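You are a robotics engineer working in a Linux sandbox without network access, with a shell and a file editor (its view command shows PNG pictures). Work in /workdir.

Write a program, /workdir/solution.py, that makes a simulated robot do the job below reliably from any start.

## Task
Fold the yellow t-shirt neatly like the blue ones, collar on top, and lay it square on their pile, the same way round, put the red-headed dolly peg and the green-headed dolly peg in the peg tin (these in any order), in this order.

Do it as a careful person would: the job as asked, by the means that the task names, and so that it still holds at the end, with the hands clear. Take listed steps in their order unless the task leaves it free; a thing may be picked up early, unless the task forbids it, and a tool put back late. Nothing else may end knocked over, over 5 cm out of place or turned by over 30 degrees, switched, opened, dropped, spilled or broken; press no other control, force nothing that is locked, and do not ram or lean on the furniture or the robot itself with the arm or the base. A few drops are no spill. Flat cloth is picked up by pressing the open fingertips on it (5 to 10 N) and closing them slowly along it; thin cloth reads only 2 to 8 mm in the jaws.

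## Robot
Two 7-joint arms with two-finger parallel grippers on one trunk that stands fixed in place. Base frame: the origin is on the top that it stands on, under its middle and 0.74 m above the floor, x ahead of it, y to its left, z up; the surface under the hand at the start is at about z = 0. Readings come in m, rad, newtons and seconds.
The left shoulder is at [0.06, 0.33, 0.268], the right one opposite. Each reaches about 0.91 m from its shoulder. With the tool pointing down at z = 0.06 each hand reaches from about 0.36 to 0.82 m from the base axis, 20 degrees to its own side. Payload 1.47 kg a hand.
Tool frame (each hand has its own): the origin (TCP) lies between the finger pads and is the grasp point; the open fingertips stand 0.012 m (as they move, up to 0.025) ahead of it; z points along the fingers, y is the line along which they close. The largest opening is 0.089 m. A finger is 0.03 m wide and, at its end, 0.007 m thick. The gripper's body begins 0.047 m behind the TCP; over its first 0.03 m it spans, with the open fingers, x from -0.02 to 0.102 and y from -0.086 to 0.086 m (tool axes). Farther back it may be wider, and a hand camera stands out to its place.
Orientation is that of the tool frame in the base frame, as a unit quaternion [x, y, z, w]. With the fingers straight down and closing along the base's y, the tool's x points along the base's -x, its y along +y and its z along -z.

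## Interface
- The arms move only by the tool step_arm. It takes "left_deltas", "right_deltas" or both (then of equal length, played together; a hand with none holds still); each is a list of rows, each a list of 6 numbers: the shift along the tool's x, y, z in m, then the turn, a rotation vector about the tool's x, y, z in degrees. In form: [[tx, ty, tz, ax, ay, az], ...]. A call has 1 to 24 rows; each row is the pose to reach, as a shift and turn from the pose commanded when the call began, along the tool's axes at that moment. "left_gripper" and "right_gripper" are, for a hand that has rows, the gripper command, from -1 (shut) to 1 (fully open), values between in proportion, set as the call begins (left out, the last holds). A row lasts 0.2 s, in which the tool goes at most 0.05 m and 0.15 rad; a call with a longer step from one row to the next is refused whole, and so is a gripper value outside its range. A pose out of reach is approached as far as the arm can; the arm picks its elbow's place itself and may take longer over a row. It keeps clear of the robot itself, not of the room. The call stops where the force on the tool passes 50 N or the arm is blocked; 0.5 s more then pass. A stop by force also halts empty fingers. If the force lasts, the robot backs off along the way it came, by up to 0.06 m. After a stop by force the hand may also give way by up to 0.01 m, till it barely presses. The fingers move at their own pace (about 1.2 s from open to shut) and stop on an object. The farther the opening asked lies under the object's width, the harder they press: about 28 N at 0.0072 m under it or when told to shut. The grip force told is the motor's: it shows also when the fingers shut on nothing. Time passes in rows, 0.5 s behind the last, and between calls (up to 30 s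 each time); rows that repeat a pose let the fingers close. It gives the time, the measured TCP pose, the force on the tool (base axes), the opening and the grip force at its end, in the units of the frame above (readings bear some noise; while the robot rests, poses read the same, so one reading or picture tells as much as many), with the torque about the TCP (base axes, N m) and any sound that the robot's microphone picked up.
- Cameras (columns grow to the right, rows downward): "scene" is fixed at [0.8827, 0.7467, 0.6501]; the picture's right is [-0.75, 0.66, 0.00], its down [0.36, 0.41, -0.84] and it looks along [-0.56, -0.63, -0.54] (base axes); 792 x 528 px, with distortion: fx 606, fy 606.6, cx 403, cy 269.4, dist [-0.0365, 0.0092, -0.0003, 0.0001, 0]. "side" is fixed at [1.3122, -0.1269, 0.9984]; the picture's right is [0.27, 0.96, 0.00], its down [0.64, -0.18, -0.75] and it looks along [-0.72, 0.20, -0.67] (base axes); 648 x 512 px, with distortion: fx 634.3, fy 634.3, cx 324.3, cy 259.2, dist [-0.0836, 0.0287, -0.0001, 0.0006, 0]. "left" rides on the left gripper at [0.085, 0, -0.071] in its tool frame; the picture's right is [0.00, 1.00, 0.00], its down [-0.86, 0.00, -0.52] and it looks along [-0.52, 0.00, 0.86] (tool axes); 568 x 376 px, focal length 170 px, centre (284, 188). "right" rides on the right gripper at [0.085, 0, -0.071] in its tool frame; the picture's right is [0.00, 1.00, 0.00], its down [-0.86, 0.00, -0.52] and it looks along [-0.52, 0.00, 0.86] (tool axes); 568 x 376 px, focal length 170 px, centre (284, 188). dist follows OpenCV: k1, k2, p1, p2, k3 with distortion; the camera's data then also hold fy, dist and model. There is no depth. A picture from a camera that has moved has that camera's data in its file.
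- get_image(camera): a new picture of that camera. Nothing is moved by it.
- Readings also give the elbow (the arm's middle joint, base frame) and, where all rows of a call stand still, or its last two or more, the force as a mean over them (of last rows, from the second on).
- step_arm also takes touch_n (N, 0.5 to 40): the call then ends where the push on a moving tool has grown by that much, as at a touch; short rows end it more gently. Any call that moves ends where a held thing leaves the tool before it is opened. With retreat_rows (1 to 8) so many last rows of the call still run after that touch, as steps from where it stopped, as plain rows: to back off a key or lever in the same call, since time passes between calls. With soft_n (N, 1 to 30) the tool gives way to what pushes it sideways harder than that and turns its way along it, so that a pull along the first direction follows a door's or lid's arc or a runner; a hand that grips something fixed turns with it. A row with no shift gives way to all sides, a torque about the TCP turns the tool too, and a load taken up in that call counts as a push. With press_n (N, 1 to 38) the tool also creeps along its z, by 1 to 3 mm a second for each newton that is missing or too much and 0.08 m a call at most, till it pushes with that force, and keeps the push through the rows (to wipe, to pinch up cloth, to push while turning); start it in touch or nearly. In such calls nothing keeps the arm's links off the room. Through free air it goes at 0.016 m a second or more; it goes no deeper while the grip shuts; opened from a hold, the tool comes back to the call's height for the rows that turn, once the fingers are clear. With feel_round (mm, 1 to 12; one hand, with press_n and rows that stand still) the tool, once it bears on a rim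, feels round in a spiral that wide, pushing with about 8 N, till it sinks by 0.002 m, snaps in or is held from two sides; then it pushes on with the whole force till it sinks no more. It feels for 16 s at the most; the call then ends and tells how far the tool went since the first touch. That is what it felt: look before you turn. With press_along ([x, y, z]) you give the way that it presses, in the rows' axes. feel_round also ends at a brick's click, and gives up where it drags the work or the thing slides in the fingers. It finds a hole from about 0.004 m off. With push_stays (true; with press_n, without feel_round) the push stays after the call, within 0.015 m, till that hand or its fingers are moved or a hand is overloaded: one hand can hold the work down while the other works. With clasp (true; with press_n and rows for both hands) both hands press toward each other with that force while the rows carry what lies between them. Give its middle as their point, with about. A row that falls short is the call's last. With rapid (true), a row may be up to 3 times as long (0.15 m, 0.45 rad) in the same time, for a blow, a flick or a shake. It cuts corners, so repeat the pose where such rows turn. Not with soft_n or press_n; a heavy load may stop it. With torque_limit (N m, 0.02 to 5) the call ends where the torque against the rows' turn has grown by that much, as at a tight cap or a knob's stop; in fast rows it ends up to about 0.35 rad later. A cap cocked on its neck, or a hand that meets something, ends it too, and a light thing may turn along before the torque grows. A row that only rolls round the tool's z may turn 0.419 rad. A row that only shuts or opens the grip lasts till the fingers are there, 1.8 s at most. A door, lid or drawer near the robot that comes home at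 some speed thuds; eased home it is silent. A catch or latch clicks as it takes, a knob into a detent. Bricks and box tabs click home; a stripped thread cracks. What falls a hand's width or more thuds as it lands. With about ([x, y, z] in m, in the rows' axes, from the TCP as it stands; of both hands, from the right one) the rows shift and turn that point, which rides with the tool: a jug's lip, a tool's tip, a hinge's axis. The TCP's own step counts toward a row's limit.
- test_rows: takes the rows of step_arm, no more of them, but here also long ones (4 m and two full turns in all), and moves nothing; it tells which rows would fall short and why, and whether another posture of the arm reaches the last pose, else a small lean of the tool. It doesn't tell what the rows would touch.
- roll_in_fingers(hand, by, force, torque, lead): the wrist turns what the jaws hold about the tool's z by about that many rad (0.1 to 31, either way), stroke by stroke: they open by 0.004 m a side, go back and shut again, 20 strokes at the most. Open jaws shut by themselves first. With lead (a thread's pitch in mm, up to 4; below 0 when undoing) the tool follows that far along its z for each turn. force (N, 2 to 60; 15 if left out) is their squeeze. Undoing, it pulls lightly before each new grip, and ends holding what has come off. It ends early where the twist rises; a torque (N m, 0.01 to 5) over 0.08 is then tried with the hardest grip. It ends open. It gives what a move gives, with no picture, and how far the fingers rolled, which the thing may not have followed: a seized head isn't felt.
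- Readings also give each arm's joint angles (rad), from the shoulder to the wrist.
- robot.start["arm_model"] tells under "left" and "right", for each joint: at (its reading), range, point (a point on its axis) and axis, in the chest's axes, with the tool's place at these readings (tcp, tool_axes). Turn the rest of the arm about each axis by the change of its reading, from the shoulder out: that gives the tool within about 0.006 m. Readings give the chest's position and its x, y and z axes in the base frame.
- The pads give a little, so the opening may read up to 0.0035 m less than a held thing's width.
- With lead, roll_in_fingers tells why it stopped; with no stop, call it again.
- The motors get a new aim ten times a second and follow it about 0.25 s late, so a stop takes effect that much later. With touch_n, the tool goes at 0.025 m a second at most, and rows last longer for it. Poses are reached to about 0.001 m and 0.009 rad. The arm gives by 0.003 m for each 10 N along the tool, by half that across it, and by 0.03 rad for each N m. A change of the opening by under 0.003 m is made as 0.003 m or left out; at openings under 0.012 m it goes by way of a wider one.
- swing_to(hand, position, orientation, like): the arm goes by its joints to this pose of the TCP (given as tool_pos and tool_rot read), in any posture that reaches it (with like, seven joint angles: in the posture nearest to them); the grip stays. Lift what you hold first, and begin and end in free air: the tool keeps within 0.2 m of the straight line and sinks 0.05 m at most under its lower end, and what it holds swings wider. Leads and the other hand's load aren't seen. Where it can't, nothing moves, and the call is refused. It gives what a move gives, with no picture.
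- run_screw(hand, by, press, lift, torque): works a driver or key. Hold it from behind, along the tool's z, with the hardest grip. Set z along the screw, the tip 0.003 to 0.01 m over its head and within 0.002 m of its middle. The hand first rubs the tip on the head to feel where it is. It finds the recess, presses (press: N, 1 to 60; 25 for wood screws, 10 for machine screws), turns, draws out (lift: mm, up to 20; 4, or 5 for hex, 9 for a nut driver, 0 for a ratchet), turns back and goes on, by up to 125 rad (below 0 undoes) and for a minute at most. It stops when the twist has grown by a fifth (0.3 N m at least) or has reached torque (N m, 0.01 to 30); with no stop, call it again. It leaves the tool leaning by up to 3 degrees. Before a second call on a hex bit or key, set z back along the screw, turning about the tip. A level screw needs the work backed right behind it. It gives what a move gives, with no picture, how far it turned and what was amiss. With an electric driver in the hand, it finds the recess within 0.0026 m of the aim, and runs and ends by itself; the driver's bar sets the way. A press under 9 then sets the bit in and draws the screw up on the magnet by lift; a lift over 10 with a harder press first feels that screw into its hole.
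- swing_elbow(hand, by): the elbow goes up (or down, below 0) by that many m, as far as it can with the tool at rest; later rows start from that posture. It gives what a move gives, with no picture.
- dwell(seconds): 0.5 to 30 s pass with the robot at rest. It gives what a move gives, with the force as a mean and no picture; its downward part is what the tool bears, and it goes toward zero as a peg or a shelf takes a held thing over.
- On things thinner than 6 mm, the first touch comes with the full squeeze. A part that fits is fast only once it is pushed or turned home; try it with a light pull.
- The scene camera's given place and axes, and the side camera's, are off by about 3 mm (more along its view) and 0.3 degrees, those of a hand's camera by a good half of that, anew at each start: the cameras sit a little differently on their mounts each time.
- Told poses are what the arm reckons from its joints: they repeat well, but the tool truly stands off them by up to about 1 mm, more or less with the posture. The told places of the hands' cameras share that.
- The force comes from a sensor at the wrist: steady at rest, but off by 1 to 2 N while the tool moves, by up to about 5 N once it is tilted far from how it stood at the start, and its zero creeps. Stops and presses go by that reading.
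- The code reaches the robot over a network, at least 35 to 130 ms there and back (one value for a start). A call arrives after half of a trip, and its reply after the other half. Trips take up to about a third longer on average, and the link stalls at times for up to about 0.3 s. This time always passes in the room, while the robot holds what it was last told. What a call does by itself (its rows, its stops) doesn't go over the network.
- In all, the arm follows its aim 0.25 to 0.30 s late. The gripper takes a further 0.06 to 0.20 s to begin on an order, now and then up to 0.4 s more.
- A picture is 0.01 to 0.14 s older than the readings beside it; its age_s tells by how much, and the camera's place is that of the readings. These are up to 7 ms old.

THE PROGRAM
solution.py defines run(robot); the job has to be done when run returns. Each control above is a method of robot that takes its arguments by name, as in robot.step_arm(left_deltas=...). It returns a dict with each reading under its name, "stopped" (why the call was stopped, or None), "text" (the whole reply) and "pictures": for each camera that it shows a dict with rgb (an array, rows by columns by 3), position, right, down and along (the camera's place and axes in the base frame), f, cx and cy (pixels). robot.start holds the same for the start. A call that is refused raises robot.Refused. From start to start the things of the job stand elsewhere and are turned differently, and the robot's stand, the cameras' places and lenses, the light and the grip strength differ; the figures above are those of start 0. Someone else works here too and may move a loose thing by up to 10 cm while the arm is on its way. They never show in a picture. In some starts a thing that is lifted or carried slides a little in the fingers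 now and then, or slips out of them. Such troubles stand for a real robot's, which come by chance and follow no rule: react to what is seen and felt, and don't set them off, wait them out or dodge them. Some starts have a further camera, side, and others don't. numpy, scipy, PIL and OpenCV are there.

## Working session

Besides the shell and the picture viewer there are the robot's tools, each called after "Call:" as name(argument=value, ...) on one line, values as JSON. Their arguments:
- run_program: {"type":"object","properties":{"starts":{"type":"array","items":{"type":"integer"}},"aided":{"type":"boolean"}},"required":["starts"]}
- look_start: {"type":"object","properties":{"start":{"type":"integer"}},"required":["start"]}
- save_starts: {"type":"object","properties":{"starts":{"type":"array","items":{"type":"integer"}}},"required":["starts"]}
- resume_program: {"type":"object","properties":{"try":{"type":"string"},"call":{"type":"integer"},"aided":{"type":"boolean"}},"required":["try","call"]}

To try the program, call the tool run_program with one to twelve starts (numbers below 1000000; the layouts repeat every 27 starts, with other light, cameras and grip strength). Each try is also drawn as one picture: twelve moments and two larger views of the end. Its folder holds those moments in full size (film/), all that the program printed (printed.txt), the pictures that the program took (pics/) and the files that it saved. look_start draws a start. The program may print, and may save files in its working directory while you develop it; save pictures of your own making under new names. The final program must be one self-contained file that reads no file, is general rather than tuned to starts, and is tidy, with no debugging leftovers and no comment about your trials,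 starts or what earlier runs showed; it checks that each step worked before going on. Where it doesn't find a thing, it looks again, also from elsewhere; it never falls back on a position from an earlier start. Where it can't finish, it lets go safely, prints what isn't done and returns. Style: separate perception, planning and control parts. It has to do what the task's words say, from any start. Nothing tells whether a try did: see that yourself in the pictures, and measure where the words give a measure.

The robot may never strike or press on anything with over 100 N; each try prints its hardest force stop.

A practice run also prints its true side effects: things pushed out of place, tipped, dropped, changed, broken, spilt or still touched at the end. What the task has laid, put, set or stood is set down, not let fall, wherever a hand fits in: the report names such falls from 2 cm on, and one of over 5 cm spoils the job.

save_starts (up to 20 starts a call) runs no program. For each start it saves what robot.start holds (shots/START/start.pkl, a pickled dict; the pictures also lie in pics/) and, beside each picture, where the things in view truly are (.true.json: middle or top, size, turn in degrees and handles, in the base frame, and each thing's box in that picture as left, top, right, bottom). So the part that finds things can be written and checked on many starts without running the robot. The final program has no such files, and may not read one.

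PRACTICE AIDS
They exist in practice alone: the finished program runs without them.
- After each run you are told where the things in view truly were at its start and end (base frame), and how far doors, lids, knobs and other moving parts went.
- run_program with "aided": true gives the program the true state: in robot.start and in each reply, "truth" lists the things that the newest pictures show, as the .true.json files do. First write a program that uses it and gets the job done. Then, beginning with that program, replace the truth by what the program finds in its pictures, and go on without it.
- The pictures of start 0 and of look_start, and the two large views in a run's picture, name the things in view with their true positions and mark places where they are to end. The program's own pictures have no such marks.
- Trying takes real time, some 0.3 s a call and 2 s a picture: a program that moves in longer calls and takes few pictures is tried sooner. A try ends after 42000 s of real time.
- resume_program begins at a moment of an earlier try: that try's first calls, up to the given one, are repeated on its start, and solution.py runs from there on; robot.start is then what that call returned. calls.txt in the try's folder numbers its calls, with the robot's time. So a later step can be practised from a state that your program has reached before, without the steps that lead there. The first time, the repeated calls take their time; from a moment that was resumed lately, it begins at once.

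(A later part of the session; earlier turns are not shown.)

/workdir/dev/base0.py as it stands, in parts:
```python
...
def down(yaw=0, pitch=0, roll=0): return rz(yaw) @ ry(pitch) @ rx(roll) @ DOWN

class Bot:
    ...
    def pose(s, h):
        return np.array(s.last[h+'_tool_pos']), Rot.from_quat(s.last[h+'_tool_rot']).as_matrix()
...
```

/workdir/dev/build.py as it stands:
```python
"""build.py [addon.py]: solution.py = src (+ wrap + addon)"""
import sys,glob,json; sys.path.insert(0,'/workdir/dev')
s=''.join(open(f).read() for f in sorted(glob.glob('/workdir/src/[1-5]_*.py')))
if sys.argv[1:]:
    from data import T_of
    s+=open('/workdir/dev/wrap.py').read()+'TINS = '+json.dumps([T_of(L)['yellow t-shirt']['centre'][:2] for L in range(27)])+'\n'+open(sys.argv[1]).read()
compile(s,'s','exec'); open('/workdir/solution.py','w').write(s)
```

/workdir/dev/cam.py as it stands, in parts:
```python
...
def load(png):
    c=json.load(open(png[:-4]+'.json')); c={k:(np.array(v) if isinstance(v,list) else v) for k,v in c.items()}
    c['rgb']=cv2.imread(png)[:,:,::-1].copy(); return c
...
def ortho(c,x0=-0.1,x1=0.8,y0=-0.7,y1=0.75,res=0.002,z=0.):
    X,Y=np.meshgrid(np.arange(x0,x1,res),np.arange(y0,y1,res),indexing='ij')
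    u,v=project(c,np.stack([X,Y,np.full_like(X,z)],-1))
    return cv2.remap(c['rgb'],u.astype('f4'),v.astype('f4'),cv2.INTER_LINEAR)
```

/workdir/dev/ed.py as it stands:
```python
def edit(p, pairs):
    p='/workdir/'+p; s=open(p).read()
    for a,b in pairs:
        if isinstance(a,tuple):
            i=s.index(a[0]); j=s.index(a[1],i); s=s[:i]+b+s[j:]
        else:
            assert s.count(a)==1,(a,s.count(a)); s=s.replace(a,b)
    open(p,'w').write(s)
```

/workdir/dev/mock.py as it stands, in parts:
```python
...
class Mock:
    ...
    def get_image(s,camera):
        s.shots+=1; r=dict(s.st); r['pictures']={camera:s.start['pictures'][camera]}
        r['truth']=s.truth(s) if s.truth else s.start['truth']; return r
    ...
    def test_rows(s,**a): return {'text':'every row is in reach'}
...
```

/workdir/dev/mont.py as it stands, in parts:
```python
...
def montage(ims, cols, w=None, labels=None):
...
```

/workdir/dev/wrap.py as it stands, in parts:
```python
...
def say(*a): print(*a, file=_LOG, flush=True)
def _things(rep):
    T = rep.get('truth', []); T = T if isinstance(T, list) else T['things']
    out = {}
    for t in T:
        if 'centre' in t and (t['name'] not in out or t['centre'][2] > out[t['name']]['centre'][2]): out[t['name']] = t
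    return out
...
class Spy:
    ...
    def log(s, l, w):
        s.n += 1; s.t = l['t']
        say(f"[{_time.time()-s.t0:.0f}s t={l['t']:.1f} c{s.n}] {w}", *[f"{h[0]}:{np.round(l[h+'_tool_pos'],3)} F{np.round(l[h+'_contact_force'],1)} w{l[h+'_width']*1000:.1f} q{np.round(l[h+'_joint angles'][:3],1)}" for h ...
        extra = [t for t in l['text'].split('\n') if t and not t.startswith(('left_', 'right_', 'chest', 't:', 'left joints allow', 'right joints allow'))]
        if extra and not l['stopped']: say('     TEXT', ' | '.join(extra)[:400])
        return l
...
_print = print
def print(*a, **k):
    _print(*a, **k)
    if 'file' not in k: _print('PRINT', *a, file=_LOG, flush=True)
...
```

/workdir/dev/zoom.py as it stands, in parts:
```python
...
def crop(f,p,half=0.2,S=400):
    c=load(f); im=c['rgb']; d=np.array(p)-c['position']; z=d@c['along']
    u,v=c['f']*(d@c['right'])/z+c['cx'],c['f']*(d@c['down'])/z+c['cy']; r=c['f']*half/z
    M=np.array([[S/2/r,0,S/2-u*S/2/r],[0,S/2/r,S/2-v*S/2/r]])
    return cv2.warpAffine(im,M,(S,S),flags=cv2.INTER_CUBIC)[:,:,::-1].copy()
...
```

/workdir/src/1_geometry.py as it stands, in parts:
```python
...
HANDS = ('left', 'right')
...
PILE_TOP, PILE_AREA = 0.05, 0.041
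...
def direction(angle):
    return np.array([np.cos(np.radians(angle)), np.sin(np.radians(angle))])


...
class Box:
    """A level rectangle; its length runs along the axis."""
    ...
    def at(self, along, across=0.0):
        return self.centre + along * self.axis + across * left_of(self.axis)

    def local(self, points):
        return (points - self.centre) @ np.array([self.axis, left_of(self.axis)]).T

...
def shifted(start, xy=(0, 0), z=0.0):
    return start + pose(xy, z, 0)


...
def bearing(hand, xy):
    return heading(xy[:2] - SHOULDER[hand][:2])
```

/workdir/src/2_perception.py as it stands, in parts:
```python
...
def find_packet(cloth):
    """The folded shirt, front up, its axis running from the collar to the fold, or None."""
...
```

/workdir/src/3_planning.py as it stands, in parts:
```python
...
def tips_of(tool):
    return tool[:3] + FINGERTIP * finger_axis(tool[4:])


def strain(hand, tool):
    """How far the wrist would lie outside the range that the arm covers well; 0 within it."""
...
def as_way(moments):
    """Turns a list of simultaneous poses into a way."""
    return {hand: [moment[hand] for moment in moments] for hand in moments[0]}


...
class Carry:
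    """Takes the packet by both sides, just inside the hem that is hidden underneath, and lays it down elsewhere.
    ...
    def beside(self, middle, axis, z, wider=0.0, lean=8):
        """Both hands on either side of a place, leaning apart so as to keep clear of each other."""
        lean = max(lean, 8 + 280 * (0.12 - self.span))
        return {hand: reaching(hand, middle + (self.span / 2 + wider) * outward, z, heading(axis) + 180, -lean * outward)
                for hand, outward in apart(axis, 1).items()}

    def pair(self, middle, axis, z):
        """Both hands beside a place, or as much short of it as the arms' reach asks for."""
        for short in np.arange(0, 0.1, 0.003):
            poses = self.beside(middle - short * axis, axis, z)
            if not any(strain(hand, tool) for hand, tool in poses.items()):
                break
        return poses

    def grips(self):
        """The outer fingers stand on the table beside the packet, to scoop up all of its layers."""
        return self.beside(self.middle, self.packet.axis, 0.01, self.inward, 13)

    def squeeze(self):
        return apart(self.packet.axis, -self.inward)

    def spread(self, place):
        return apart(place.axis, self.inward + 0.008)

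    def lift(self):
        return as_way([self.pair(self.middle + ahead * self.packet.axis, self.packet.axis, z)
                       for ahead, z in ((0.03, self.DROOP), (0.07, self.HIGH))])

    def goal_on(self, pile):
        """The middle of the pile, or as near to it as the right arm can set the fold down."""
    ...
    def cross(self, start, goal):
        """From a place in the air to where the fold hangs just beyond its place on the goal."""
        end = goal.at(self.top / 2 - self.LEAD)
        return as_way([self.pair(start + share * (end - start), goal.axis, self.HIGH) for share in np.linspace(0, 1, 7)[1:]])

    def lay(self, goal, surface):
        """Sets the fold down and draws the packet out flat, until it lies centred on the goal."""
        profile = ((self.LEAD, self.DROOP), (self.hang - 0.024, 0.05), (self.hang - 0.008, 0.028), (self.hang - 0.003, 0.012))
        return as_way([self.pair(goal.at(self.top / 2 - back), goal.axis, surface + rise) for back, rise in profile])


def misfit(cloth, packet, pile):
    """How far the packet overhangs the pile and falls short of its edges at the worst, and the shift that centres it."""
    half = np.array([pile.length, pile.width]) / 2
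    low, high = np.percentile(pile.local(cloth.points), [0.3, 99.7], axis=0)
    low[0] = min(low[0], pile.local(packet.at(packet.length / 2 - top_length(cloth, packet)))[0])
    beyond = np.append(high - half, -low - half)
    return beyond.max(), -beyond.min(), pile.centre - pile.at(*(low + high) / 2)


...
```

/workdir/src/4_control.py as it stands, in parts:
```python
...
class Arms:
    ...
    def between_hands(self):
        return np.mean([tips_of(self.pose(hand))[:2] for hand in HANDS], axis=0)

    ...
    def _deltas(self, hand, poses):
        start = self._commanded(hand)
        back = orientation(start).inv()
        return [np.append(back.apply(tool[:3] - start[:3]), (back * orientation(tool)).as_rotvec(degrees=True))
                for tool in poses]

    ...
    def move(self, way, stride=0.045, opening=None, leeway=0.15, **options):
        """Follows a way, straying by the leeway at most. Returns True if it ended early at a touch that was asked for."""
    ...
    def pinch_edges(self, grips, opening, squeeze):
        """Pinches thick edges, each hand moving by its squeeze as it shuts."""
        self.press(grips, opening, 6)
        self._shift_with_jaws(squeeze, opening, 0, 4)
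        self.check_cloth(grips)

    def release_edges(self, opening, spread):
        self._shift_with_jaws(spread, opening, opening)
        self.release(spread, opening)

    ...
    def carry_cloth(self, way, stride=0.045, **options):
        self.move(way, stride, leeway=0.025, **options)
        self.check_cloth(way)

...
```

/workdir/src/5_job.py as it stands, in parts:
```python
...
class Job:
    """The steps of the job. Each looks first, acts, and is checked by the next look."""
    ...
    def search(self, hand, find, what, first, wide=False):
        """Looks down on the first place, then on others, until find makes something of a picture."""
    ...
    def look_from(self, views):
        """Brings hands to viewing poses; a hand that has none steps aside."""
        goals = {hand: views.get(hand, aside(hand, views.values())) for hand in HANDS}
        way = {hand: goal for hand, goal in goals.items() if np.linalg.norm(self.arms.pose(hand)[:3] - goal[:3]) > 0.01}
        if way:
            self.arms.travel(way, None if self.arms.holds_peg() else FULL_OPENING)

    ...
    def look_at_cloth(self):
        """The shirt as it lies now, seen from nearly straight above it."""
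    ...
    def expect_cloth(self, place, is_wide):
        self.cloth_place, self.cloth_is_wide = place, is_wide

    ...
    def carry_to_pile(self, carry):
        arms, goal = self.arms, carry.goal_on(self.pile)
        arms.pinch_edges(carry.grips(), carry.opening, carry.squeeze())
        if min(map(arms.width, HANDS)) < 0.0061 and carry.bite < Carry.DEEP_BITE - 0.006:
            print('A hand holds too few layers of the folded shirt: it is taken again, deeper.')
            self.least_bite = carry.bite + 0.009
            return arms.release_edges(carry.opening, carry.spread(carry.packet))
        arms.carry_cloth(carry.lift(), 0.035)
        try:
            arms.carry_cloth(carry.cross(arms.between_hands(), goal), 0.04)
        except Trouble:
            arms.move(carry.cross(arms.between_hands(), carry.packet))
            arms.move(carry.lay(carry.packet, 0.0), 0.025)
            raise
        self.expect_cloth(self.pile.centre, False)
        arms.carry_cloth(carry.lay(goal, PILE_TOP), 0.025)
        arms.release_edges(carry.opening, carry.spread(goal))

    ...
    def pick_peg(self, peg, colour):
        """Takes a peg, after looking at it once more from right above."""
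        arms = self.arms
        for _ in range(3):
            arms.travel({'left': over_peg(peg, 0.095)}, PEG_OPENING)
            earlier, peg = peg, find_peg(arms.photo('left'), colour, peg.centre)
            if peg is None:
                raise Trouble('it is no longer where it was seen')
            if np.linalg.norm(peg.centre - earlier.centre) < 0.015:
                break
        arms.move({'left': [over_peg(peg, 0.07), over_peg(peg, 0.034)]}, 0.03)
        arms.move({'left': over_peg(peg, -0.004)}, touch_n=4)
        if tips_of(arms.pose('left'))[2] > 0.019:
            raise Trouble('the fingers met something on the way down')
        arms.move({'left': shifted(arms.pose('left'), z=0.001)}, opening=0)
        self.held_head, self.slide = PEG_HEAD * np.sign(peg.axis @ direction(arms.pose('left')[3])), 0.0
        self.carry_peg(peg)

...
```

Call:
resume_program(try="022_start108", call=70, aided=true)

```text
start 108: the program ran to its end; ended at 228 s after 73 calls; force stops 0; side effects: none; picture: runs/023_start108/film.png
truly, at the start (base frame, m): yellow t-shirt middle [0.316, -0.126, 0.032], its own corners (two of the hem, then the upper outer ends) [[0.299, -0.049, 0.001], [0.318, -0.119, 0.001], [0.225, -0.19, 0.001], [0.384, -0.06, 0.001]], the middle of its top edge [0.306, -0.213, 0.005], 21% lying open; red-headed dolly peg middle [0.562, 0.356, 0.016], turned 39.0 degrees; peg tin top [0.442, 0.305, 0.012], turned 90.0 degrees; green-headed dolly peg middle [0.612, 0.286, 0.016], turned 4.0 degrees; peg tin middle [0.442, 0.305, 0.031], turned 90.0 degrees; folded blue t-shirt middle [0.519, 0.51, 0.039], turned 91.0 degrees; folded blue t-shirt middle [0.52, 0.518, 0.018], turned 89.0 degrees; peg board middle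 [0.52, 0.305, 0.004], turned 90.0 degrees; linen board middle [0.52, 0.515, 0.004], turned 90.0 degrees
truly, at the end (base frame, m): yellow t-shirt middle [0.528, 0.509, 0.069], its own corners (two of the hem, then the upper outer ends) [[0.466, 0.482, 0.056], [0.475, 0.567, 0.058], [0.514, 0.538, 0.056], [0.53, 0.423, 0.08]], the middle of its top edge [0.459, 0.518, 0.051], 25% lying open; red-headed dolly peg middle [0.456, 0.305, 0.02], turned 90.0 degrees; peg tin top [0.441, 0.305, 0.012], turned 90.0 degrees; green-headed dolly peg middle [0.428, 0.305, 0.02], turned -90.0 degrees; peg tin middle [0.441, 0.305, 0.031], turned 90.0 degrees; peg board middle [0.52, 0.305, 0.004], turned 90.0 degrees; folded blue t-shirt middle [0.519, 0.51, 0.039], turned 91.0 degrees; ironing basket middle [0.478, -0.379, 0.04], turned -171.0 degrees; folded blue t-shirt middle [0.52, 0.518, 0.018], turned 89.0 degrees; linen board middle [0.52, 0.515, 0.004], turned 90.0 degrees
PROBE base R [97, -104, 151] L [116, 81, 136] tipsR [31, -65, 197] tipsL [31, 65, 203] w [7, 8]
PROBE {'phi': 20} R [92, -107, 159] L [117, 75, 134] tipsR [30, -64, 202] tipsL [30, 64, 200] w [7, 8]
PROBE {'phi': 40} R [83, -112, 176] L [119, 73, 136] tipsR [30, -64, 200] tipsL [30, 65, 200] w [7, 8]
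PROBE {'phi': 40, 'pitch': 35} R [101, -98, 176] L [102, 93, 137] tipsR [30, -65, 200] tipsL [31, 65, 201] w [6, 8]
PROBE {'phi': 20, 'pitch': 35} R [96, -106, 161] L [95, 97, 131] tipsR [30, -64, 201] tipsL [30, 65, 199] w [6, 8]
PROBE {'phi': 20, 'pitch': 25, 'narrow': 0.025} R [95, -110, 158] L [89, 83, 127] tipsR [31, -65, 200] tipsL [30, 39, 200] w [6, 8]
PROBE {'phi': 20, 'pitch': 25, 'narrow': 0.012, 'roll': 25} R [95, -107, 158] L [102, 78, 136] tipsR [30, -64, 200] tipsL [31, 52, 200] w [6, 8]
PROBE {'phi': 20, 'pitch': 25, 'lback': 0.025} R [90, -103, 157] L [71, 90, 139] tipsR [29, -65, 200] tipsL [5, 65, 199] w [6, 8]
PROBE {} R [77, -115, 141] L [92, 79, 133] tipsR [31, -64, 200] tipsL [30, 65, 200] w [6, 8]
PROBE {'phi': 25, 'pitch': 25} R [88, -110, 161] L [100, 82, 142] tipsR [30, -64, 200] tipsL [30, 65, 200] w [6, 8]
PROBE (0.058, 0.09) R [81, -109, 102] L [91, 84, 81] tipsR [21, -64, 141] tipsL [21, 65, 139] w [6, 8]
PROBE (0.058, 0.06) R [74, -109, 73] L [98, 82, 66] tipsR [12, -65, 109] tipsL [13, 65, 111] w [6, 8]
PROBE (np.float64(0.126), 0.04) R [82, -102, 61] L [100, 81, 65] tipsR [-7, -65, 90] tipsL [-7, 65, 90] w [6, 8]
PROBE (np.float64(0.142), 0.028) R [74, -110, 61] L [98, 81, 68] tipsR [-24, -64, 78] tipsL [-23, 64, 78] w [6, 8]
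PROBE (np.float64(0.147), 0.012) R [73, -109, 64] L [95, 82, 70] tipsR [-28, -64, 64] tipsL [-29, 65, 63] w [6, 8]
PROBE end R [75, -109, 62] L [97, 81, 69] tipsR [-186, -707, 245] tipsL [-30, 1, 250] w [89, 89]
(np.float64(0.015055661009301405), np.float64(0.01770429168060912), array([0.01476768, 0.00477949]))
```

```bash
cd /workdir
grep -n "set_peg_down l" runs/023_start108/log.txt | cut -c1-140; grep -A8 "def goal_on" src_021/3_planning.py; grep -A8 "def goal_on" src_020/3_planning.py
cat > dev/a_carry.py <<'EOF'
PHI, TOL, SHIFT = -25, 0.005, 0.014
def run(robot):
    r = Spy(robot); job = Job(r); arms = job.arms
    pile = job.pile = Box(np.array([0.520, 0.511]), direction(1.5), 0.229, 0.189); job.cloth_place = np.array([0.42, 0.02]); job.table_end = 0.7
    def probe(tag):
        y = _things(r.get_image(camera='scene'))['yellow t-shirt']; c = np.array(y['corners']); q = np.c_[pile.local(c[:, :2]), c[:, 2]]
        q = q[np.argsort(q[:, 0])]; p = q[:2]; q = q[2:]; q = q[np.argsort(q[:, 1])]; p = p[np.argsort(p[:, 1])]
        T = {h: np.r_[pile.local(tips_of(arms.pose(h))[:2]), tips_of(arms.pose(h))[2]] for h in HANDS}
        f = lambda v: (np.array(v) * 1000).round().astype(int).tolist()
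        _print('PROBE', tag, 'R', f(q[0]), 'L', f(q[1]), 'back', f(p), 'neck', f(pile.local(np.array(y['neck'][:2]))), 'tipsR', f(T['right']), 'top', y['top_z'], 'q4 %.2f' % arms.state['right_joint angles'][3])
        say('PROBE', tag)
    cloth = job.look_at_cloth(); packet = find_packet(cloth)
    job.look_from({})
    def pair(self, middle, axis, z):
        for short in np.arange(0, 0.1, 0.002):
            poses = self.beside(middle - short * axis, axis, z)
            if all(strain(hand, tool) <= TOL for hand, tool in poses.items()): break
        poses['right'][3] += PHI * np.clip((np.hypot(*poses['right'][4:]) - 15) / 45, 0, 1)
        return poses
    Carry.pair = pair
    carry = Carry(cloth, packet, 0.181, Carry.SHALLOW_BITE); goal = Box(pile.at(0, 0.002), pile.axis, 0, 0)
    far = carry.pair(goal.at(carry.top / 2 - carry.LEAD), goal.axis, 0.14)['right']
    for extra in (-0.003, 0, 0.002, 0.004, 0.007):
        tool = shifted(far, extra * direction(bearing('right', far)))
        rep = robot.test_rows(right_deltas=[arms._deltas('right', [tool])[0].tolist()])
        _print('TEST %.4f' % strain('right', tool), rep['text'][:200].replace('\n', ' '))
    arms.pinch_edges(carry.grips(), carry.opening, carry.squeeze())
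    arms.carry_cloth(carry.lift(), 0.035)
    arms.carry_cloth(carry.cross(arms.between_hands(), goal), 0.04); probe('base')
    for back, rise in ((carry.LEAD, 0.09), (carry.hang - 0.024, 0.05), (carry.hang - 0.008 + SHIFT, 0.028), (carry.hang - 0.003 + SHIFT, 0.012)):
        arms.move(carry.pair(goal.at(carry.top / 2 - back), goal.axis, PILE_TOP + rise), 0.025); probe((round(float(back), 3), rise))
    arms.release_edges(carry.opening, carry.spread(goal)); job.cloth = None; job.expect_cloth(pile.centre, False)
    cloth = job.look_at_cloth(); probe('end'); _print(misfit(cloth, find_packet(cloth), pile))
EOF
python3 dev/build.py dev/a_carry.py
```

```text
102:[739s t=201.7 c56] do_pegs/stow_peg/set_peg_down l:[0.454 0.304 0.038] F[ 0.2 -0.3  0.5] w15.9 q[0.  0.1 0.1] r:[ 0.353 -0.2    0.27 ] F
125:[770s t=223.9 c70] do_pegs/stow_peg/set_peg_down l:[0.429 0.304 0.046] F[0.2 0.  0.3] w15.9 q[-0.3  0.   0.3] r:[ 0.353 -0.2    0.27 ] F
    def goal_on(self, pile):
        """The middle of the pile, or as near to it as the fold can be set down."""
        goal = Box(pile.at(0, -0.003), pile.axis, 0, 0)
        wanted = goal.at(self.top / 2 - self.LEAD)
        reached = tips_of(self.pair(wanted, goal.axis, PILE_TOP + self.DROOP)['right'])[:2]
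        return Box(goal.at(min(0.0, (reached - wanted) @ goal.axis + 0.02)), goal.axis, 0, 0)

    def cross(self, start, goal):
        """From a place in the air to where the fold hangs just beyond its place on the goal."""
    def goal_on(self, pile):
        """The middle of the pile, or as near to it as the fold can be set down."""
        goal = Box(pile.at(0, -0.003), pile.axis, 0, 0)
        wanted = goal.at(self.top / 2 - self.LEAD)
        reached = tips_of(self.pair(wanted, goal.axis, PILE_TOP + self.DROOP)['right'])[:2]
        return Box(goal.at(min(0.0, (reached - wanted) @ goal.axis + 0.012)), goal.axis, 0, 0)

    def cross(self, start, goal):
        """From a place in the air to where the fold hangs just beyond its place on the goal."""
```

Call:
resume_program(try="022_start108", call=70, aided=true)

```text
start 108: the program ran to its end; ended at 163 s after 28 calls; force stops 0; side effects: none; picture: runs/024_start108/film.png
truly, at the start (base frame, m): yellow t-shirt middle [0.316, -0.126, 0.032], its own corners (two of the hem, then the upper outer ends) [[0.299, -0.049, 0.001], [0.318, -0.119, 0.001], [0.225, -0.19, 0.001], [0.384, -0.06, 0.001]], the middle of its top edge [0.306, -0.213, 0.005], 21% lying open; red-headed dolly peg middle [0.562, 0.356, 0.016], turned 39.0 degrees; peg tin top [0.442, 0.305, 0.012], turned 90.0 degrees; green-headed dolly peg middle [0.612, 0.286, 0.016], turned 4.0 degrees; peg tin middle [0.442, 0.305, 0.031], turned 90.0 degrees; folded blue t-shirt middle [0.519, 0.51, 0.039], turned 91.0 degrees; folded blue t-shirt middle [0.52, 0.518, 0.018], turned 89.0 degrees; peg board middle [0.52, 0.305, 0.004], turned 90.0 degrees; linen board middle [0.52, 0.515, 0.004], turned 90.0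 degrees
truly, at the end (base frame, m): yellow t-shirt middle [0.518, 0.511, 0.065], its own corners (two of the hem, then the upper outer ends) [[0.449, 0.488, 0.061], [0.46, 0.572, 0.059], [0.495, 0.54, 0.054], [0.515, 0.42, 0.066]], the middle of its top edge [0.415, 0.517, 0.054], 28% lying open; red-headed dolly peg middle [0.562, 0.356, 0.016], turned 39.0 degrees; peg tin top [0.442, 0.305, 0.012], turned 90.0 degrees; green-headed dolly peg middle [0.612, 0.286, 0.016], turned 4.0 degrees; folded blue t-shirt middle [0.519, 0.51, 0.039], turned 91.0 degrees; folded blue t-shirt middle [0.52, 0.518, 0.018], turned 89.0 degrees; linen board middle [0.52, 0.515, 0.004], turned 90.0 degrees; peg tin middle [0.442, 0.305, 0.031], turned 90.0 degrees; ironing basket middle [0.478, -0.379, 0.04], turned -171.0 degrees; peg board middle [0.52, 0.305, 0.004], turned 90.0 degrees
TEST 0.0009 every row is in reach
TEST 0.0039 every row is in reach
TEST 0.0059 every row is in reach
TEST 0.0079 every row is in reach
TEST 0.0109 right hand would fall short: row 1 (row 1: the arm is stretched; short by 0.003 m and 0.0 rad; no clear posture reaches the last pose from here)
PROBE base R [91, -107, 136] L [113, 95, 120] back [[-30, -65, 179], [-27, 93, 201]] neck [-11, 6] tipsR [36, -62, 198] top 0.234 q4 0.37
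PROBE (0.058, 0.09) R [89, -101, 76] L [101, 94, 56] back [[-40, -66, 120], [-38, 93, 138]] neck [-22, 5] tipsR [26, -62, 141] top 0.171 q4 0.42
PROBE (0.125, 0.05) R [83, -111, 64] L [110, 84, 71] back [[-74, -72, 90], [-70, 93, 98]] neck [-58, 5] tipsR [-6, -64, 101] top 0.132 q4 0.64
PROBE (0.155, 0.028) R [75, -110, 62] L [95, 95, 60] back [[-106, -72, 72], [-103, 92, 78]] neck [-95, 4] tipsR [-38, -62, 78] top 0.11 q4 0.67
PROBE (0.16, 0.012) R [75, -110, 62] L [95, 95, 59] back [[-110, -70, 59], [-108, 92, 66]] neck [-97, 5] tipsR [-42, -62, 63] top 0.098 q4 0.64
PROBE end R [77, -108, 64] L [96, 95, 56] back [[-114, -69, 53], [-112, 97, 54]] neck [-105, 9] tipsR [-188, -705, 248] top 0.093 q4 2.40
(np.float64(0.022574324441120328), np.float64(0.018253129764580128), array([0.02030699, 0.00434352]))
```

```bash
cd /workdir && ls runs/024_start108/pics | grep png | tr '\n' ' '; cat dev/zoom.py | head -30; grep -A3 " c1\] " runs/024_start108/log.txt | cut -c1-400; cat > tmp/v.py <<'EOF'
import sys; sys.path.insert(0,'/workdir/dev')
from zoom import *
run='/workdir/runs/'+sys.argv[1]
F=sorted(glob.glob(run+'/pics/*.png')); ims=[];lab=[]
for f in F:
    if f.endswith('right.png') and not '000' in f: ims.append(cv2.resize(ortho(load(f),0.27,0.57,-0.13,0.17,res=0.001,z=0.012)[:300,:300,::-1].copy(),(380,380))); lab.append(f[-13:])
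    if f.endswith('scene.png') and not '000' in f: ims.append(crop(f,[0.52,0.46,0.1],0.2,380)); lab.append(f[-13:])
f=[f for f in F if f.endswith('left.png')][-1]
im=ortho(load(f),0.369,0.669,0.36,0.66,res=0.001,z=0.064)[:300,:300,::-1].copy(); B=Box(np.zeros(2),direction(1),0,0)
cv2.polylines(im,[np.array([(B.at(i*0.1145,j*0.0945)[::-1]+0.15)/0.001 for i,j in ((1,1),(1,-1),(-1,-1),(-1,1))]).round().astype('i4')],True,(255,255,255),1)
ims.append(cv2.resize(im,(380,380))); lab.append('end')
cv2.imwrite('/workdir/tmp/a.png',montage(ims,4,None,lab))
EOF
python3 tmp/v.py 024_start108
```

```text
092_right.png 107_scene.png 109_scene.png 111_scene.png 113_scene.png 115_scene.png 119_left.png 120_scene.png """zoom.py RUN_START:pic,pic ... : crops round the pile"""
import sys; sys.path.insert(0,'/workdir/dev')
from story import *
def crop(f,p,half=0.2,S=400):
    c=load(f); im=c['rgb']; d=np.array(p)-c['position']; z=d@c['along']
    u,v=c['f']*(d@c['right'])/z+c['cx'],c['f']*(d@c['down'])/z+c['cy']; r=c['f']*half/z
    M=np.array([[S/2/r,0,S/2-u*S/2/r],[0,S/2/r,S/2-v*S/2/r]])
    return cv2.warpAffine(im,M,(S,S),flags=cv2.INTER_CUBIC)[:,:,::-1].copy()
if __name__=='__main__':
    ims=[];lab=[]
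    for a in sys.argv[2:]:
        run,ps=a.split(':'); n=int(run.split('start')[1]); t=T_of(n%27)['folded blue t-shirt']['centre']
        for q in ps.split(','):
            f=glob.glob(f'/workdir/runs/{run}/pics/{int(q):03d}_*.png')[0]
            ims.append(crop(f,[t[0],t[1],0.12])); lab.append(f'{n} {q}')
    cv2.imwrite('/workdir/tmp/a.png',montage(ims,int(sys.argv[1]),None,lab))
[2s t=135.2 c1] look_at_cloth/search/look_from l:[0.351 0.319 0.27 ] F[ 0.  -0.2 -0.3] w88.8 q[-0.1 -0.6  0.1] r:[0.381 0.02  0.273] F[-0.4 -0.1  0.1] w88.8 q[ 1.1 -0.2 -0.1] 
     truth yellow t-shirt {'centre': [0.431, 0.019, 0.014], 'corners': [[0.309, 0.084, 0.012], [0.334, -0.083, 0.013], [0.536, -0.059, 0.015], [0.515, 0.129, 0.007]], 'own_corners': [[0.357, -0.022, 0.013], [0.365, 0.063, 0.009], [0.402, 0.042, 0.005], [0.443, -0.064, 0.014]], 'neck': [0.316, 0.001, 0.002], 'lies_open': 0.29, 'top_z': 0.037}
     truth red-headed dolly peg {'centre': [0.562, 0.356, 0.016], 'yaw': 39.0, 'tilt': 0}
     truth green-headed dolly peg {'centre': [0.612, 0.286, 0.016], 'yaw': 4.0, 'tilt': 0}
```

View /workdir/tmp/a.png

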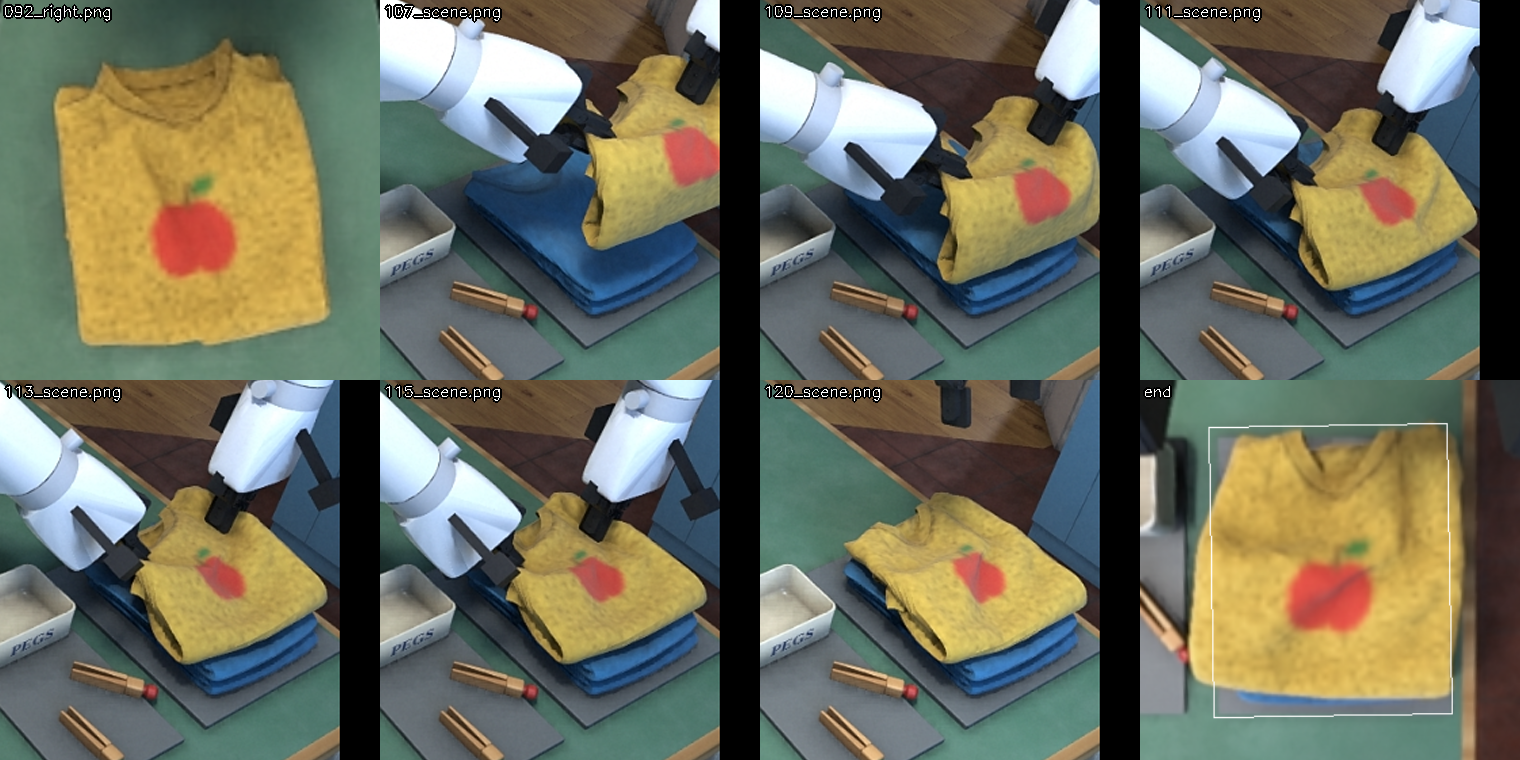

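```bash
cd /workdir
cat > tmp/e.py <<'EOF'
import sys; sys.path.insert(0,'/workdir/dev')
from ed import edit
edit('src/3_planning.py', [
("""        \"\"\"Both hands beside a place, or as much short of it as the arms' reach asks for.\"\"\"
        for short in np.arange(0, 0.1, 0.003):
            poses = self.beside(middle - short * axis, axis, z)
            if not any(strain(hand, tool) for hand, tool in poses.items()):
""", """        \"\"\"Both hands beside a place, or as much short of it as the arms' utmost reach asks for.\"\"\"
        for short in np.arange(0, 0.1, 0.002):
            poses = self.beside(middle - short * axis, axis, z)
            if all(strain(hand, tool) < 0.006 for hand, tool in poses.items()):
"""),
(("    def goal_on(self, pile):", "    def cross(self"), """    def goal_on(self, pile):
        \"\"\"The middle of the pile, or as near to it as the right arm can set the fold down.\"\"\"
        wanted = pile.at(self.top / 2 - self.LEAD, 0.001)
        reached = tips_of(self.pair(wanted, pile.axis, PILE_TOP + self.DROOP)['right'])[:2]
        return Box(pile.at(min(0.0, (reached - wanted) @ pile.axis + 0.03), 0.001), pile.axis, 0, 0)

""")])
EOF
python3 tmp/e.py
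cat > dev/a_carry.py <<'EOF'
PHI = 15
def run(robot):
    r = Spy(robot); job = Job(r); arms = job.arms
    pile = job.pile = Box(np.array([0.520, 0.511]), direction(1.5), 0.229, 0.189); job.cloth_place = np.array([0.42, 0.02]); job.table_end = 0.7
    def probe(tag):
        y = _things(r.get_image(camera='scene'))['yellow t-shirt']; c = np.array(y['corners']); q = np.c_[pile.local(c[:, :2]), c[:, 2]]
        q = q[np.argsort(q[:, 0])]; p = q[:2]; q = q[2:]; q = q[np.argsort(q[:, 1])]; p = p[np.argsort(p[:, 1])]
        T = {h: np.r_[pile.local(tips_of(arms.pose(h))[:2]), tips_of(arms.pose(h))[2]] for h in HANDS}
        f = lambda v: (np.array(v) * 1000).round().astype(int).tolist()
        _print('PROBE', tag, 'R', f(q[0]), 'L', f(q[1]), 'back', f(p), 'neck', f(pile.local(np.array(y['neck'][:2]))), 'tipsR', f(T['right']), 'top', y['top_z'], 'q4 %.2f' % arms.state['right_joint angles'][3])
        say('PROBE', tag)
    cloth = job.look_at_cloth(); packet = find_packet(cloth)
    job.look_from({})
    carry = Carry(cloth, packet, 0.181, Carry.SHALLOW_BITE); goal = carry.goal_on(pile); _print('goal', pile.local(goal.centre))
    arms.pinch_edges(carry.grips(), carry.opening, carry.squeeze())
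    arms.carry_cloth(carry.lift(), 0.035)
    arms.carry_cloth(carry.cross(arms.between_hands(), goal), 0.04); probe('base')
    way = carry.lay(goal, PILE_TOP)
    for tool, share in zip(way['right'], (0, 0.3, 1, 1)): tool[3] += PHI * share
    arms.carry_cloth(way, 0.025); probe('laid')
    arms.release_edges(carry.opening, carry.spread(goal)); job.cloth = None; job.expect_cloth(pile.centre, False)
    cloth = job.look_at_cloth(); probe('end'); _print(misfit(cloth, find_packet(cloth), pile))
EOF
python3 dev/build.py dev/a_carry.py
```

```text
(no output)
```

Call:
resume_program(try="022_start108", call=70, aided=true)

```text
start 108: the program ran to its end; ended at 161 s after 17 calls; force stops 0; side effects: none; picture: runs/025_start108/film.png
truly, at the start (base frame, m): yellow t-shirt middle [0.316, -0.126, 0.032], its own corners (two of the hem, then the upper outer ends) [[0.299, -0.049, 0.001], [0.318, -0.119, 0.001], [0.225, -0.19, 0.001], [0.384, -0.06, 0.001]], the middle of its top edge [0.306, -0.213, 0.005], 21% lying open; red-headed dolly peg middle [0.562, 0.356, 0.016], turned 39.0 degrees; peg tin top [0.442, 0.305, 0.012], turned 90.0 degrees; green-headed dolly peg middle [0.612, 0.286, 0.016], turned 4.0 degrees; peg tin middle [0.442, 0.305, 0.031], turned 90.0 degrees; folded blue t-shirt middle [0.519, 0.51, 0.039], turned 91.0 degrees; folded blue t-shirt middle [0.52, 0.518, 0.018], turned 89.0 degrees; peg board middle [0.52, 0.305, 0.004], turned 90.0 degrees; linen board middle [0.52, 0.515, 0.004], turned 90.0 degrees
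truly, at the end (base frame, m): yellow t-shirt middle [0.53, 0.51, 0.068], its own corners (two of the hem, then the upper outer ends) [[0.461, 0.476, 0.059], [0.475, 0.569, 0.059], [0.513, 0.538, 0.054], [0.527, 0.429, 0.085]], the middle of its top edge [0.427, 0.517, 0.051], 27% lying open; red-headed dolly peg middle [0.562, 0.356, 0.016], turned 39.0 degrees; peg tin top [0.442, 0.305, 0.012], turned 90.0 degrees; green-headed dolly peg middle [0.612, 0.286, 0.016], turned 4.0 degrees; folded blue t-shirt middle [0.519, 0.51, 0.039], turned 91.0 degrees; folded blue t-shirt middle [0.52, 0.518, 0.018], turned 89.0 degrees; linen board middle [0.52, 0.515, 0.004], turned 90.0 degrees; peg tin middle [0.442, 0.305, 0.031], turned 90.0 degrees; ironing basket middle [0.478, -0.379, 0.04], turned -171.0 degrees; peg board middle [0.52, 0.305, 0.004], turned 90.0 degrees
goal [6.98830278e-18 1.00000000e-03]
PROBE base R [98, -105, 151] L [116, 87, 115] back [[-15, -82, 162], [-28, 91, 202]] neck [-12, 10] tipsR [39, -63, 202] top 0.232 q4 0.38
PROBE laid R [78, -104, 64] L [104, 87, 55] back [[-90, -88, 54], [-94, 86, 67]] neck [-90, -1] tipsR [-27, -63, 65] top 0.109 q4 0.68
PROBE end R [79, -104, 63] L [104, 87, 54] back [[-98, -82, 55], [-97, 95, 57]] neck [-93, 8] tipsR [-186, -706, 248] top 0.108 q4 2.40
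(np.float64(0.011712764264511386), np.float64(0.007953095488811707), array([0.00907892, 0.00297095]))
```

```bash
cd /workdir && python3 tmp/v.py 025_start108
```

```text
(no output)
```

View /workdir/tmp/a.png

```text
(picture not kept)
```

```bash
cd /workdir
cat > dev/landed.py <<'EOF'
"""landed.py RUN: true corners of the packet in the pile's frame at the first look after it was laid (from log.txt)"""
import sys, re, glob, numpy as np
M=[]
for f in sorted(glob.glob(f'/workdir/runs/{sys.argv[1]}_start*/log.txt')):
    T={}; laid=False
    for l in open(f):
        m=re.search(r"truth (yellow t-shirt|folded blue t-shirt) (\{.*\})", l)
        if m: T[m[1]]=eval(m[2])
        if 'find_cloth' in l and T['yellow t-shirt']['centre'][2]>0.05:
            b,y=T['folded blue t-shirt'],T['yellow t-shirt']; a=np.radians(b['yaw']-90); R=np.array([[np.cos(a),-np.sin(a)],[np.sin(a),np.cos(a)]])
            loc=lambda p:((np.array(p)[...,:2]-b['centre'][:2])@R*1000).round().astype(int)
            q=loc(y['corners']); q=q[np.lexsort((q[:,1]>0,q[:,0]>0))]; M.append(q)
            n=int(f.split('start')[1].split('/')[0])
            print(n,'L%d'%(n%27),'pile',b['centre'][:2],b['yaw'],'top',y['top_z'],'neck',loc(y['neck']).tolist(),'corners',q.tolist()); break
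print('median',np.median(M,axis=0).tolist())
EOF
python3 dev/landed.py 022
cat > tmp/e.py <<'EOF'
import sys; sys.path.insert(0,'/workdir/dev')
from ed import edit
edit('src/3_planning.py', [
(("    def goal_on(self, pile):", "    def cross(self"), ""),
(("    def lay(self, goal, surface):", "\n\ndef misfit"), """    def lay(self, goal, surface):
        \"\"\"Sets the fold down and draws the packet out flat, until it lies centred on the goal.

        Where the right arm falls short, the hands come down as far out as they can, and then draw back a little more.
        \"\"\"
        wanted = goal.at(self.top / 2 - self.LEAD)
        short = (wanted - tips_of(self.pair(wanted, goal.axis, surface + self.DROOP)['right'])[:2]) @ goal.axis
        end = self.hang + max(0.0, short - 0.016)
        profile = ((self.LEAD, self.DROOP), (self.hang - 0.024 - short, 0.05), (end - 0.008, 0.028), (end - 0.003, 0.012))
        return as_way([self.pair(goal.at(self.top / 2 - back), goal.axis, surface + rise) for back, rise in profile])
""")])
edit('src/5_job.py', [
("arms, goal = self.arms, carry.goal_on(self.pile)", "arms = self.arms"),
("carry.cross(arms.between_hands(), goal), 0.04)", "carry.cross(arms.between_hands(), self.pile), 0.04)"),
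("carry.lay(goal, PILE_TOP)", "carry.lay(self.pile, PILE_TOP)"),
("carry.spread(goal))", "carry.spread(self.pile))")])
edit('dev/a_carry.py', [("PHI = 15", "PHI = 0"), ("goal = carry.goal_on(pile); _print('goal', pile.local(goal.centre))", "goal = pile"),
 ("    way = carry.lay(goal, PILE_TOP)\n", "    way = carry.lay(goal, PILE_TOP); _print([(pile.local(tips_of(t)[:2])*1000).round().tolist() for t in way['right']])\n")])
EOF
python3 tmp/e.py; python3 dev/build.py dev/a_carry.py
```

```text
108 L0 pile [0.519, 0.51] 91.0 top 0.099 neck [-104, -11] corners [[-100, -98], [-106, 75], [85, -115], [107, 78]]
109 L1 pile [0.519, 0.41] 91.0 top 0.093 neck [-96, 5] corners [[-95, -67], [-92, 98], [104, -90], [110, 97]]
111 L3 pile [0.519, 0.41] 91.0 top 0.088 neck [-102, 17] corners [[-94, -87], [-90, 100], [104, -103], [116, 99]]
112 L4 pile [0.519, 0.41] 91.0 top 0.09 neck [-99, 0] corners [[-98, -78], [-96, 85], [107, -90], [111, 96]]
118 L10 pile [0.434, 0.512] 88.0 top 0.085 neck [-98, 3] corners [[-93, -82], [-103, 85], [108, -86], [109, 100]]
119 L11 pile [0.366, 0.56] 87.0 top 0.086 neck [-101, 0] corners [[-94, -88], [-91, 88], [111, -81], [100, 106]]
120 L12 pile [0.531, 0.405] 93.0 top 0.089 neck [-99, 11] corners [[-96, -92], [-89, 94], [101, -90], [104, 107]]
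122 L14 pile [0.526, 0.404] 93.0 top 0.088 neck [-98, 8] corners [[-96, -93], [-89, 97], [107, -100], [121, 95]]
124 L16 pile [0.423, 0.544] 97.0 top 0.098 neck [-103, 20] corners [[-105, -74], [-94, 91], [82, -101], [111, 74]]
127 L19 pile [0.524, 0.41] 94.0 top 0.087 neck [-99, -6] corners [[-103, -81], [-100, 89], [105, -89], [104, 87]]
129 L21 pile [0.519, 0.41] 91.0 top 0.087 neck [-93, 11] corners [[-82, -90], [-89, 87], [110, -90], [112, 97]]
134 L26 pile [0.413, 0.46] 89.0 top 0.086 neck [-96, 9] corners [[-88, -89], [-92, 93], [104, -93], [105, 101]]
median [[-95.5, -87.5], [-92.0, 90.0], [104.5, -90.0], [109.5, 97.0]]
```

Call:
resume_program(try="022_start108", call=70, aided=true)

```text
start 108: the program ran to its end; ended at 161 s after 17 calls; force stops 0; side effects: none; picture: runs/026_start108/film.png
truly, at the start (base frame, m): yellow t-shirt middle [0.316, -0.126, 0.032], its own corners (two of the hem, then the upper outer ends) [[0.299, -0.049, 0.001], [0.318, -0.119, 0.001], [0.225, -0.19, 0.001], [0.384, -0.06, 0.001]], the middle of its top edge [0.306, -0.213, 0.005], 21% lying open; red-headed dolly peg middle [0.562, 0.356, 0.016], turned 39.0 degrees; peg tin top [0.442, 0.305, 0.012], turned 90.0 degrees; green-headed dolly peg middle [0.612, 0.286, 0.016], turned 4.0 degrees; peg tin middle [0.442, 0.305, 0.031], turned 90.0 degrees; folded blue t-shirt middle [0.519, 0.51, 0.039], turned 91.0 degrees; folded blue t-shirt middle [0.52, 0.518, 0.018], turned 89.0 degrees; peg board middle [0.52, 0.305, 0.004], turned 90.0 degrees; linen board middle [0.52, 0.515, 0.004], turned 90.0 degrees
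truly, at the end (base frame, m): yellow t-shirt middle [0.521, 0.507, 0.067], its own corners (two of the hem, then the upper outer ends) [[0.448, 0.48, 0.06], [0.462, 0.565, 0.06], [0.497, 0.535, 0.056], [0.518, 0.424, 0.07]], the middle of its top edge [0.451, 0.514, 0.051], 27% lying open; red-headed dolly peg middle [0.562, 0.356, 0.016], turned 39.0 degrees; peg tin top [0.442, 0.305, 0.012], turned 90.0 degrees; green-headed dolly peg middle [0.612, 0.286, 0.016], turned 4.0 degrees; folded blue t-shirt middle [0.519, 0.51, 0.039], turned 91.0 degrees; folded blue t-shirt middle [0.52, 0.518, 0.018], turned 89.0 degrees; linen board middle [0.52, 0.515, 0.004], turned 90.0 degrees; peg tin middle [0.442, 0.305, 0.031], turned 90.0 degrees; ironing basket middle [0.478, -0.379, 0.04], turned -171.0 degrees; peg board middle [0.52, 0.305, 0.004], turned 90.0 degrees
PROBE base R [97, -104, 145] L [121, 80, 132] back [[-12, -83, 161], [-22, 92, 198]] neck [-7, 8] tipsR [40, -64, 202] top 0.232 q4 0.40
[[32.0, -64.0], [21.0, -65.0], [-35.0, -65.0], [-40.0, -65.0]]
PROBE laid R [73, -110, 66] L [99, 88, 68] back [[-105, -76, 53], [-104, 86, 59]] neck [-68, 6] tipsR [-41, -63, 63] top 0.102 q4 0.69
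PROBE end R [76, -111, 62] L [102, 88, 65] back [[-108, -75, 51], [-107, 86, 54]] neck [-69, 5] tipsR [-189, -706, 246] top 0.097 q4 2.42
(np.float64(0.020608488651111104), np.float64(0.013739692413507101), array([0.01700229, 0.00678564]))
```

```bash
cd /workdir && python3 tmp/v.py 026_start108
```

```text
(no output)
```

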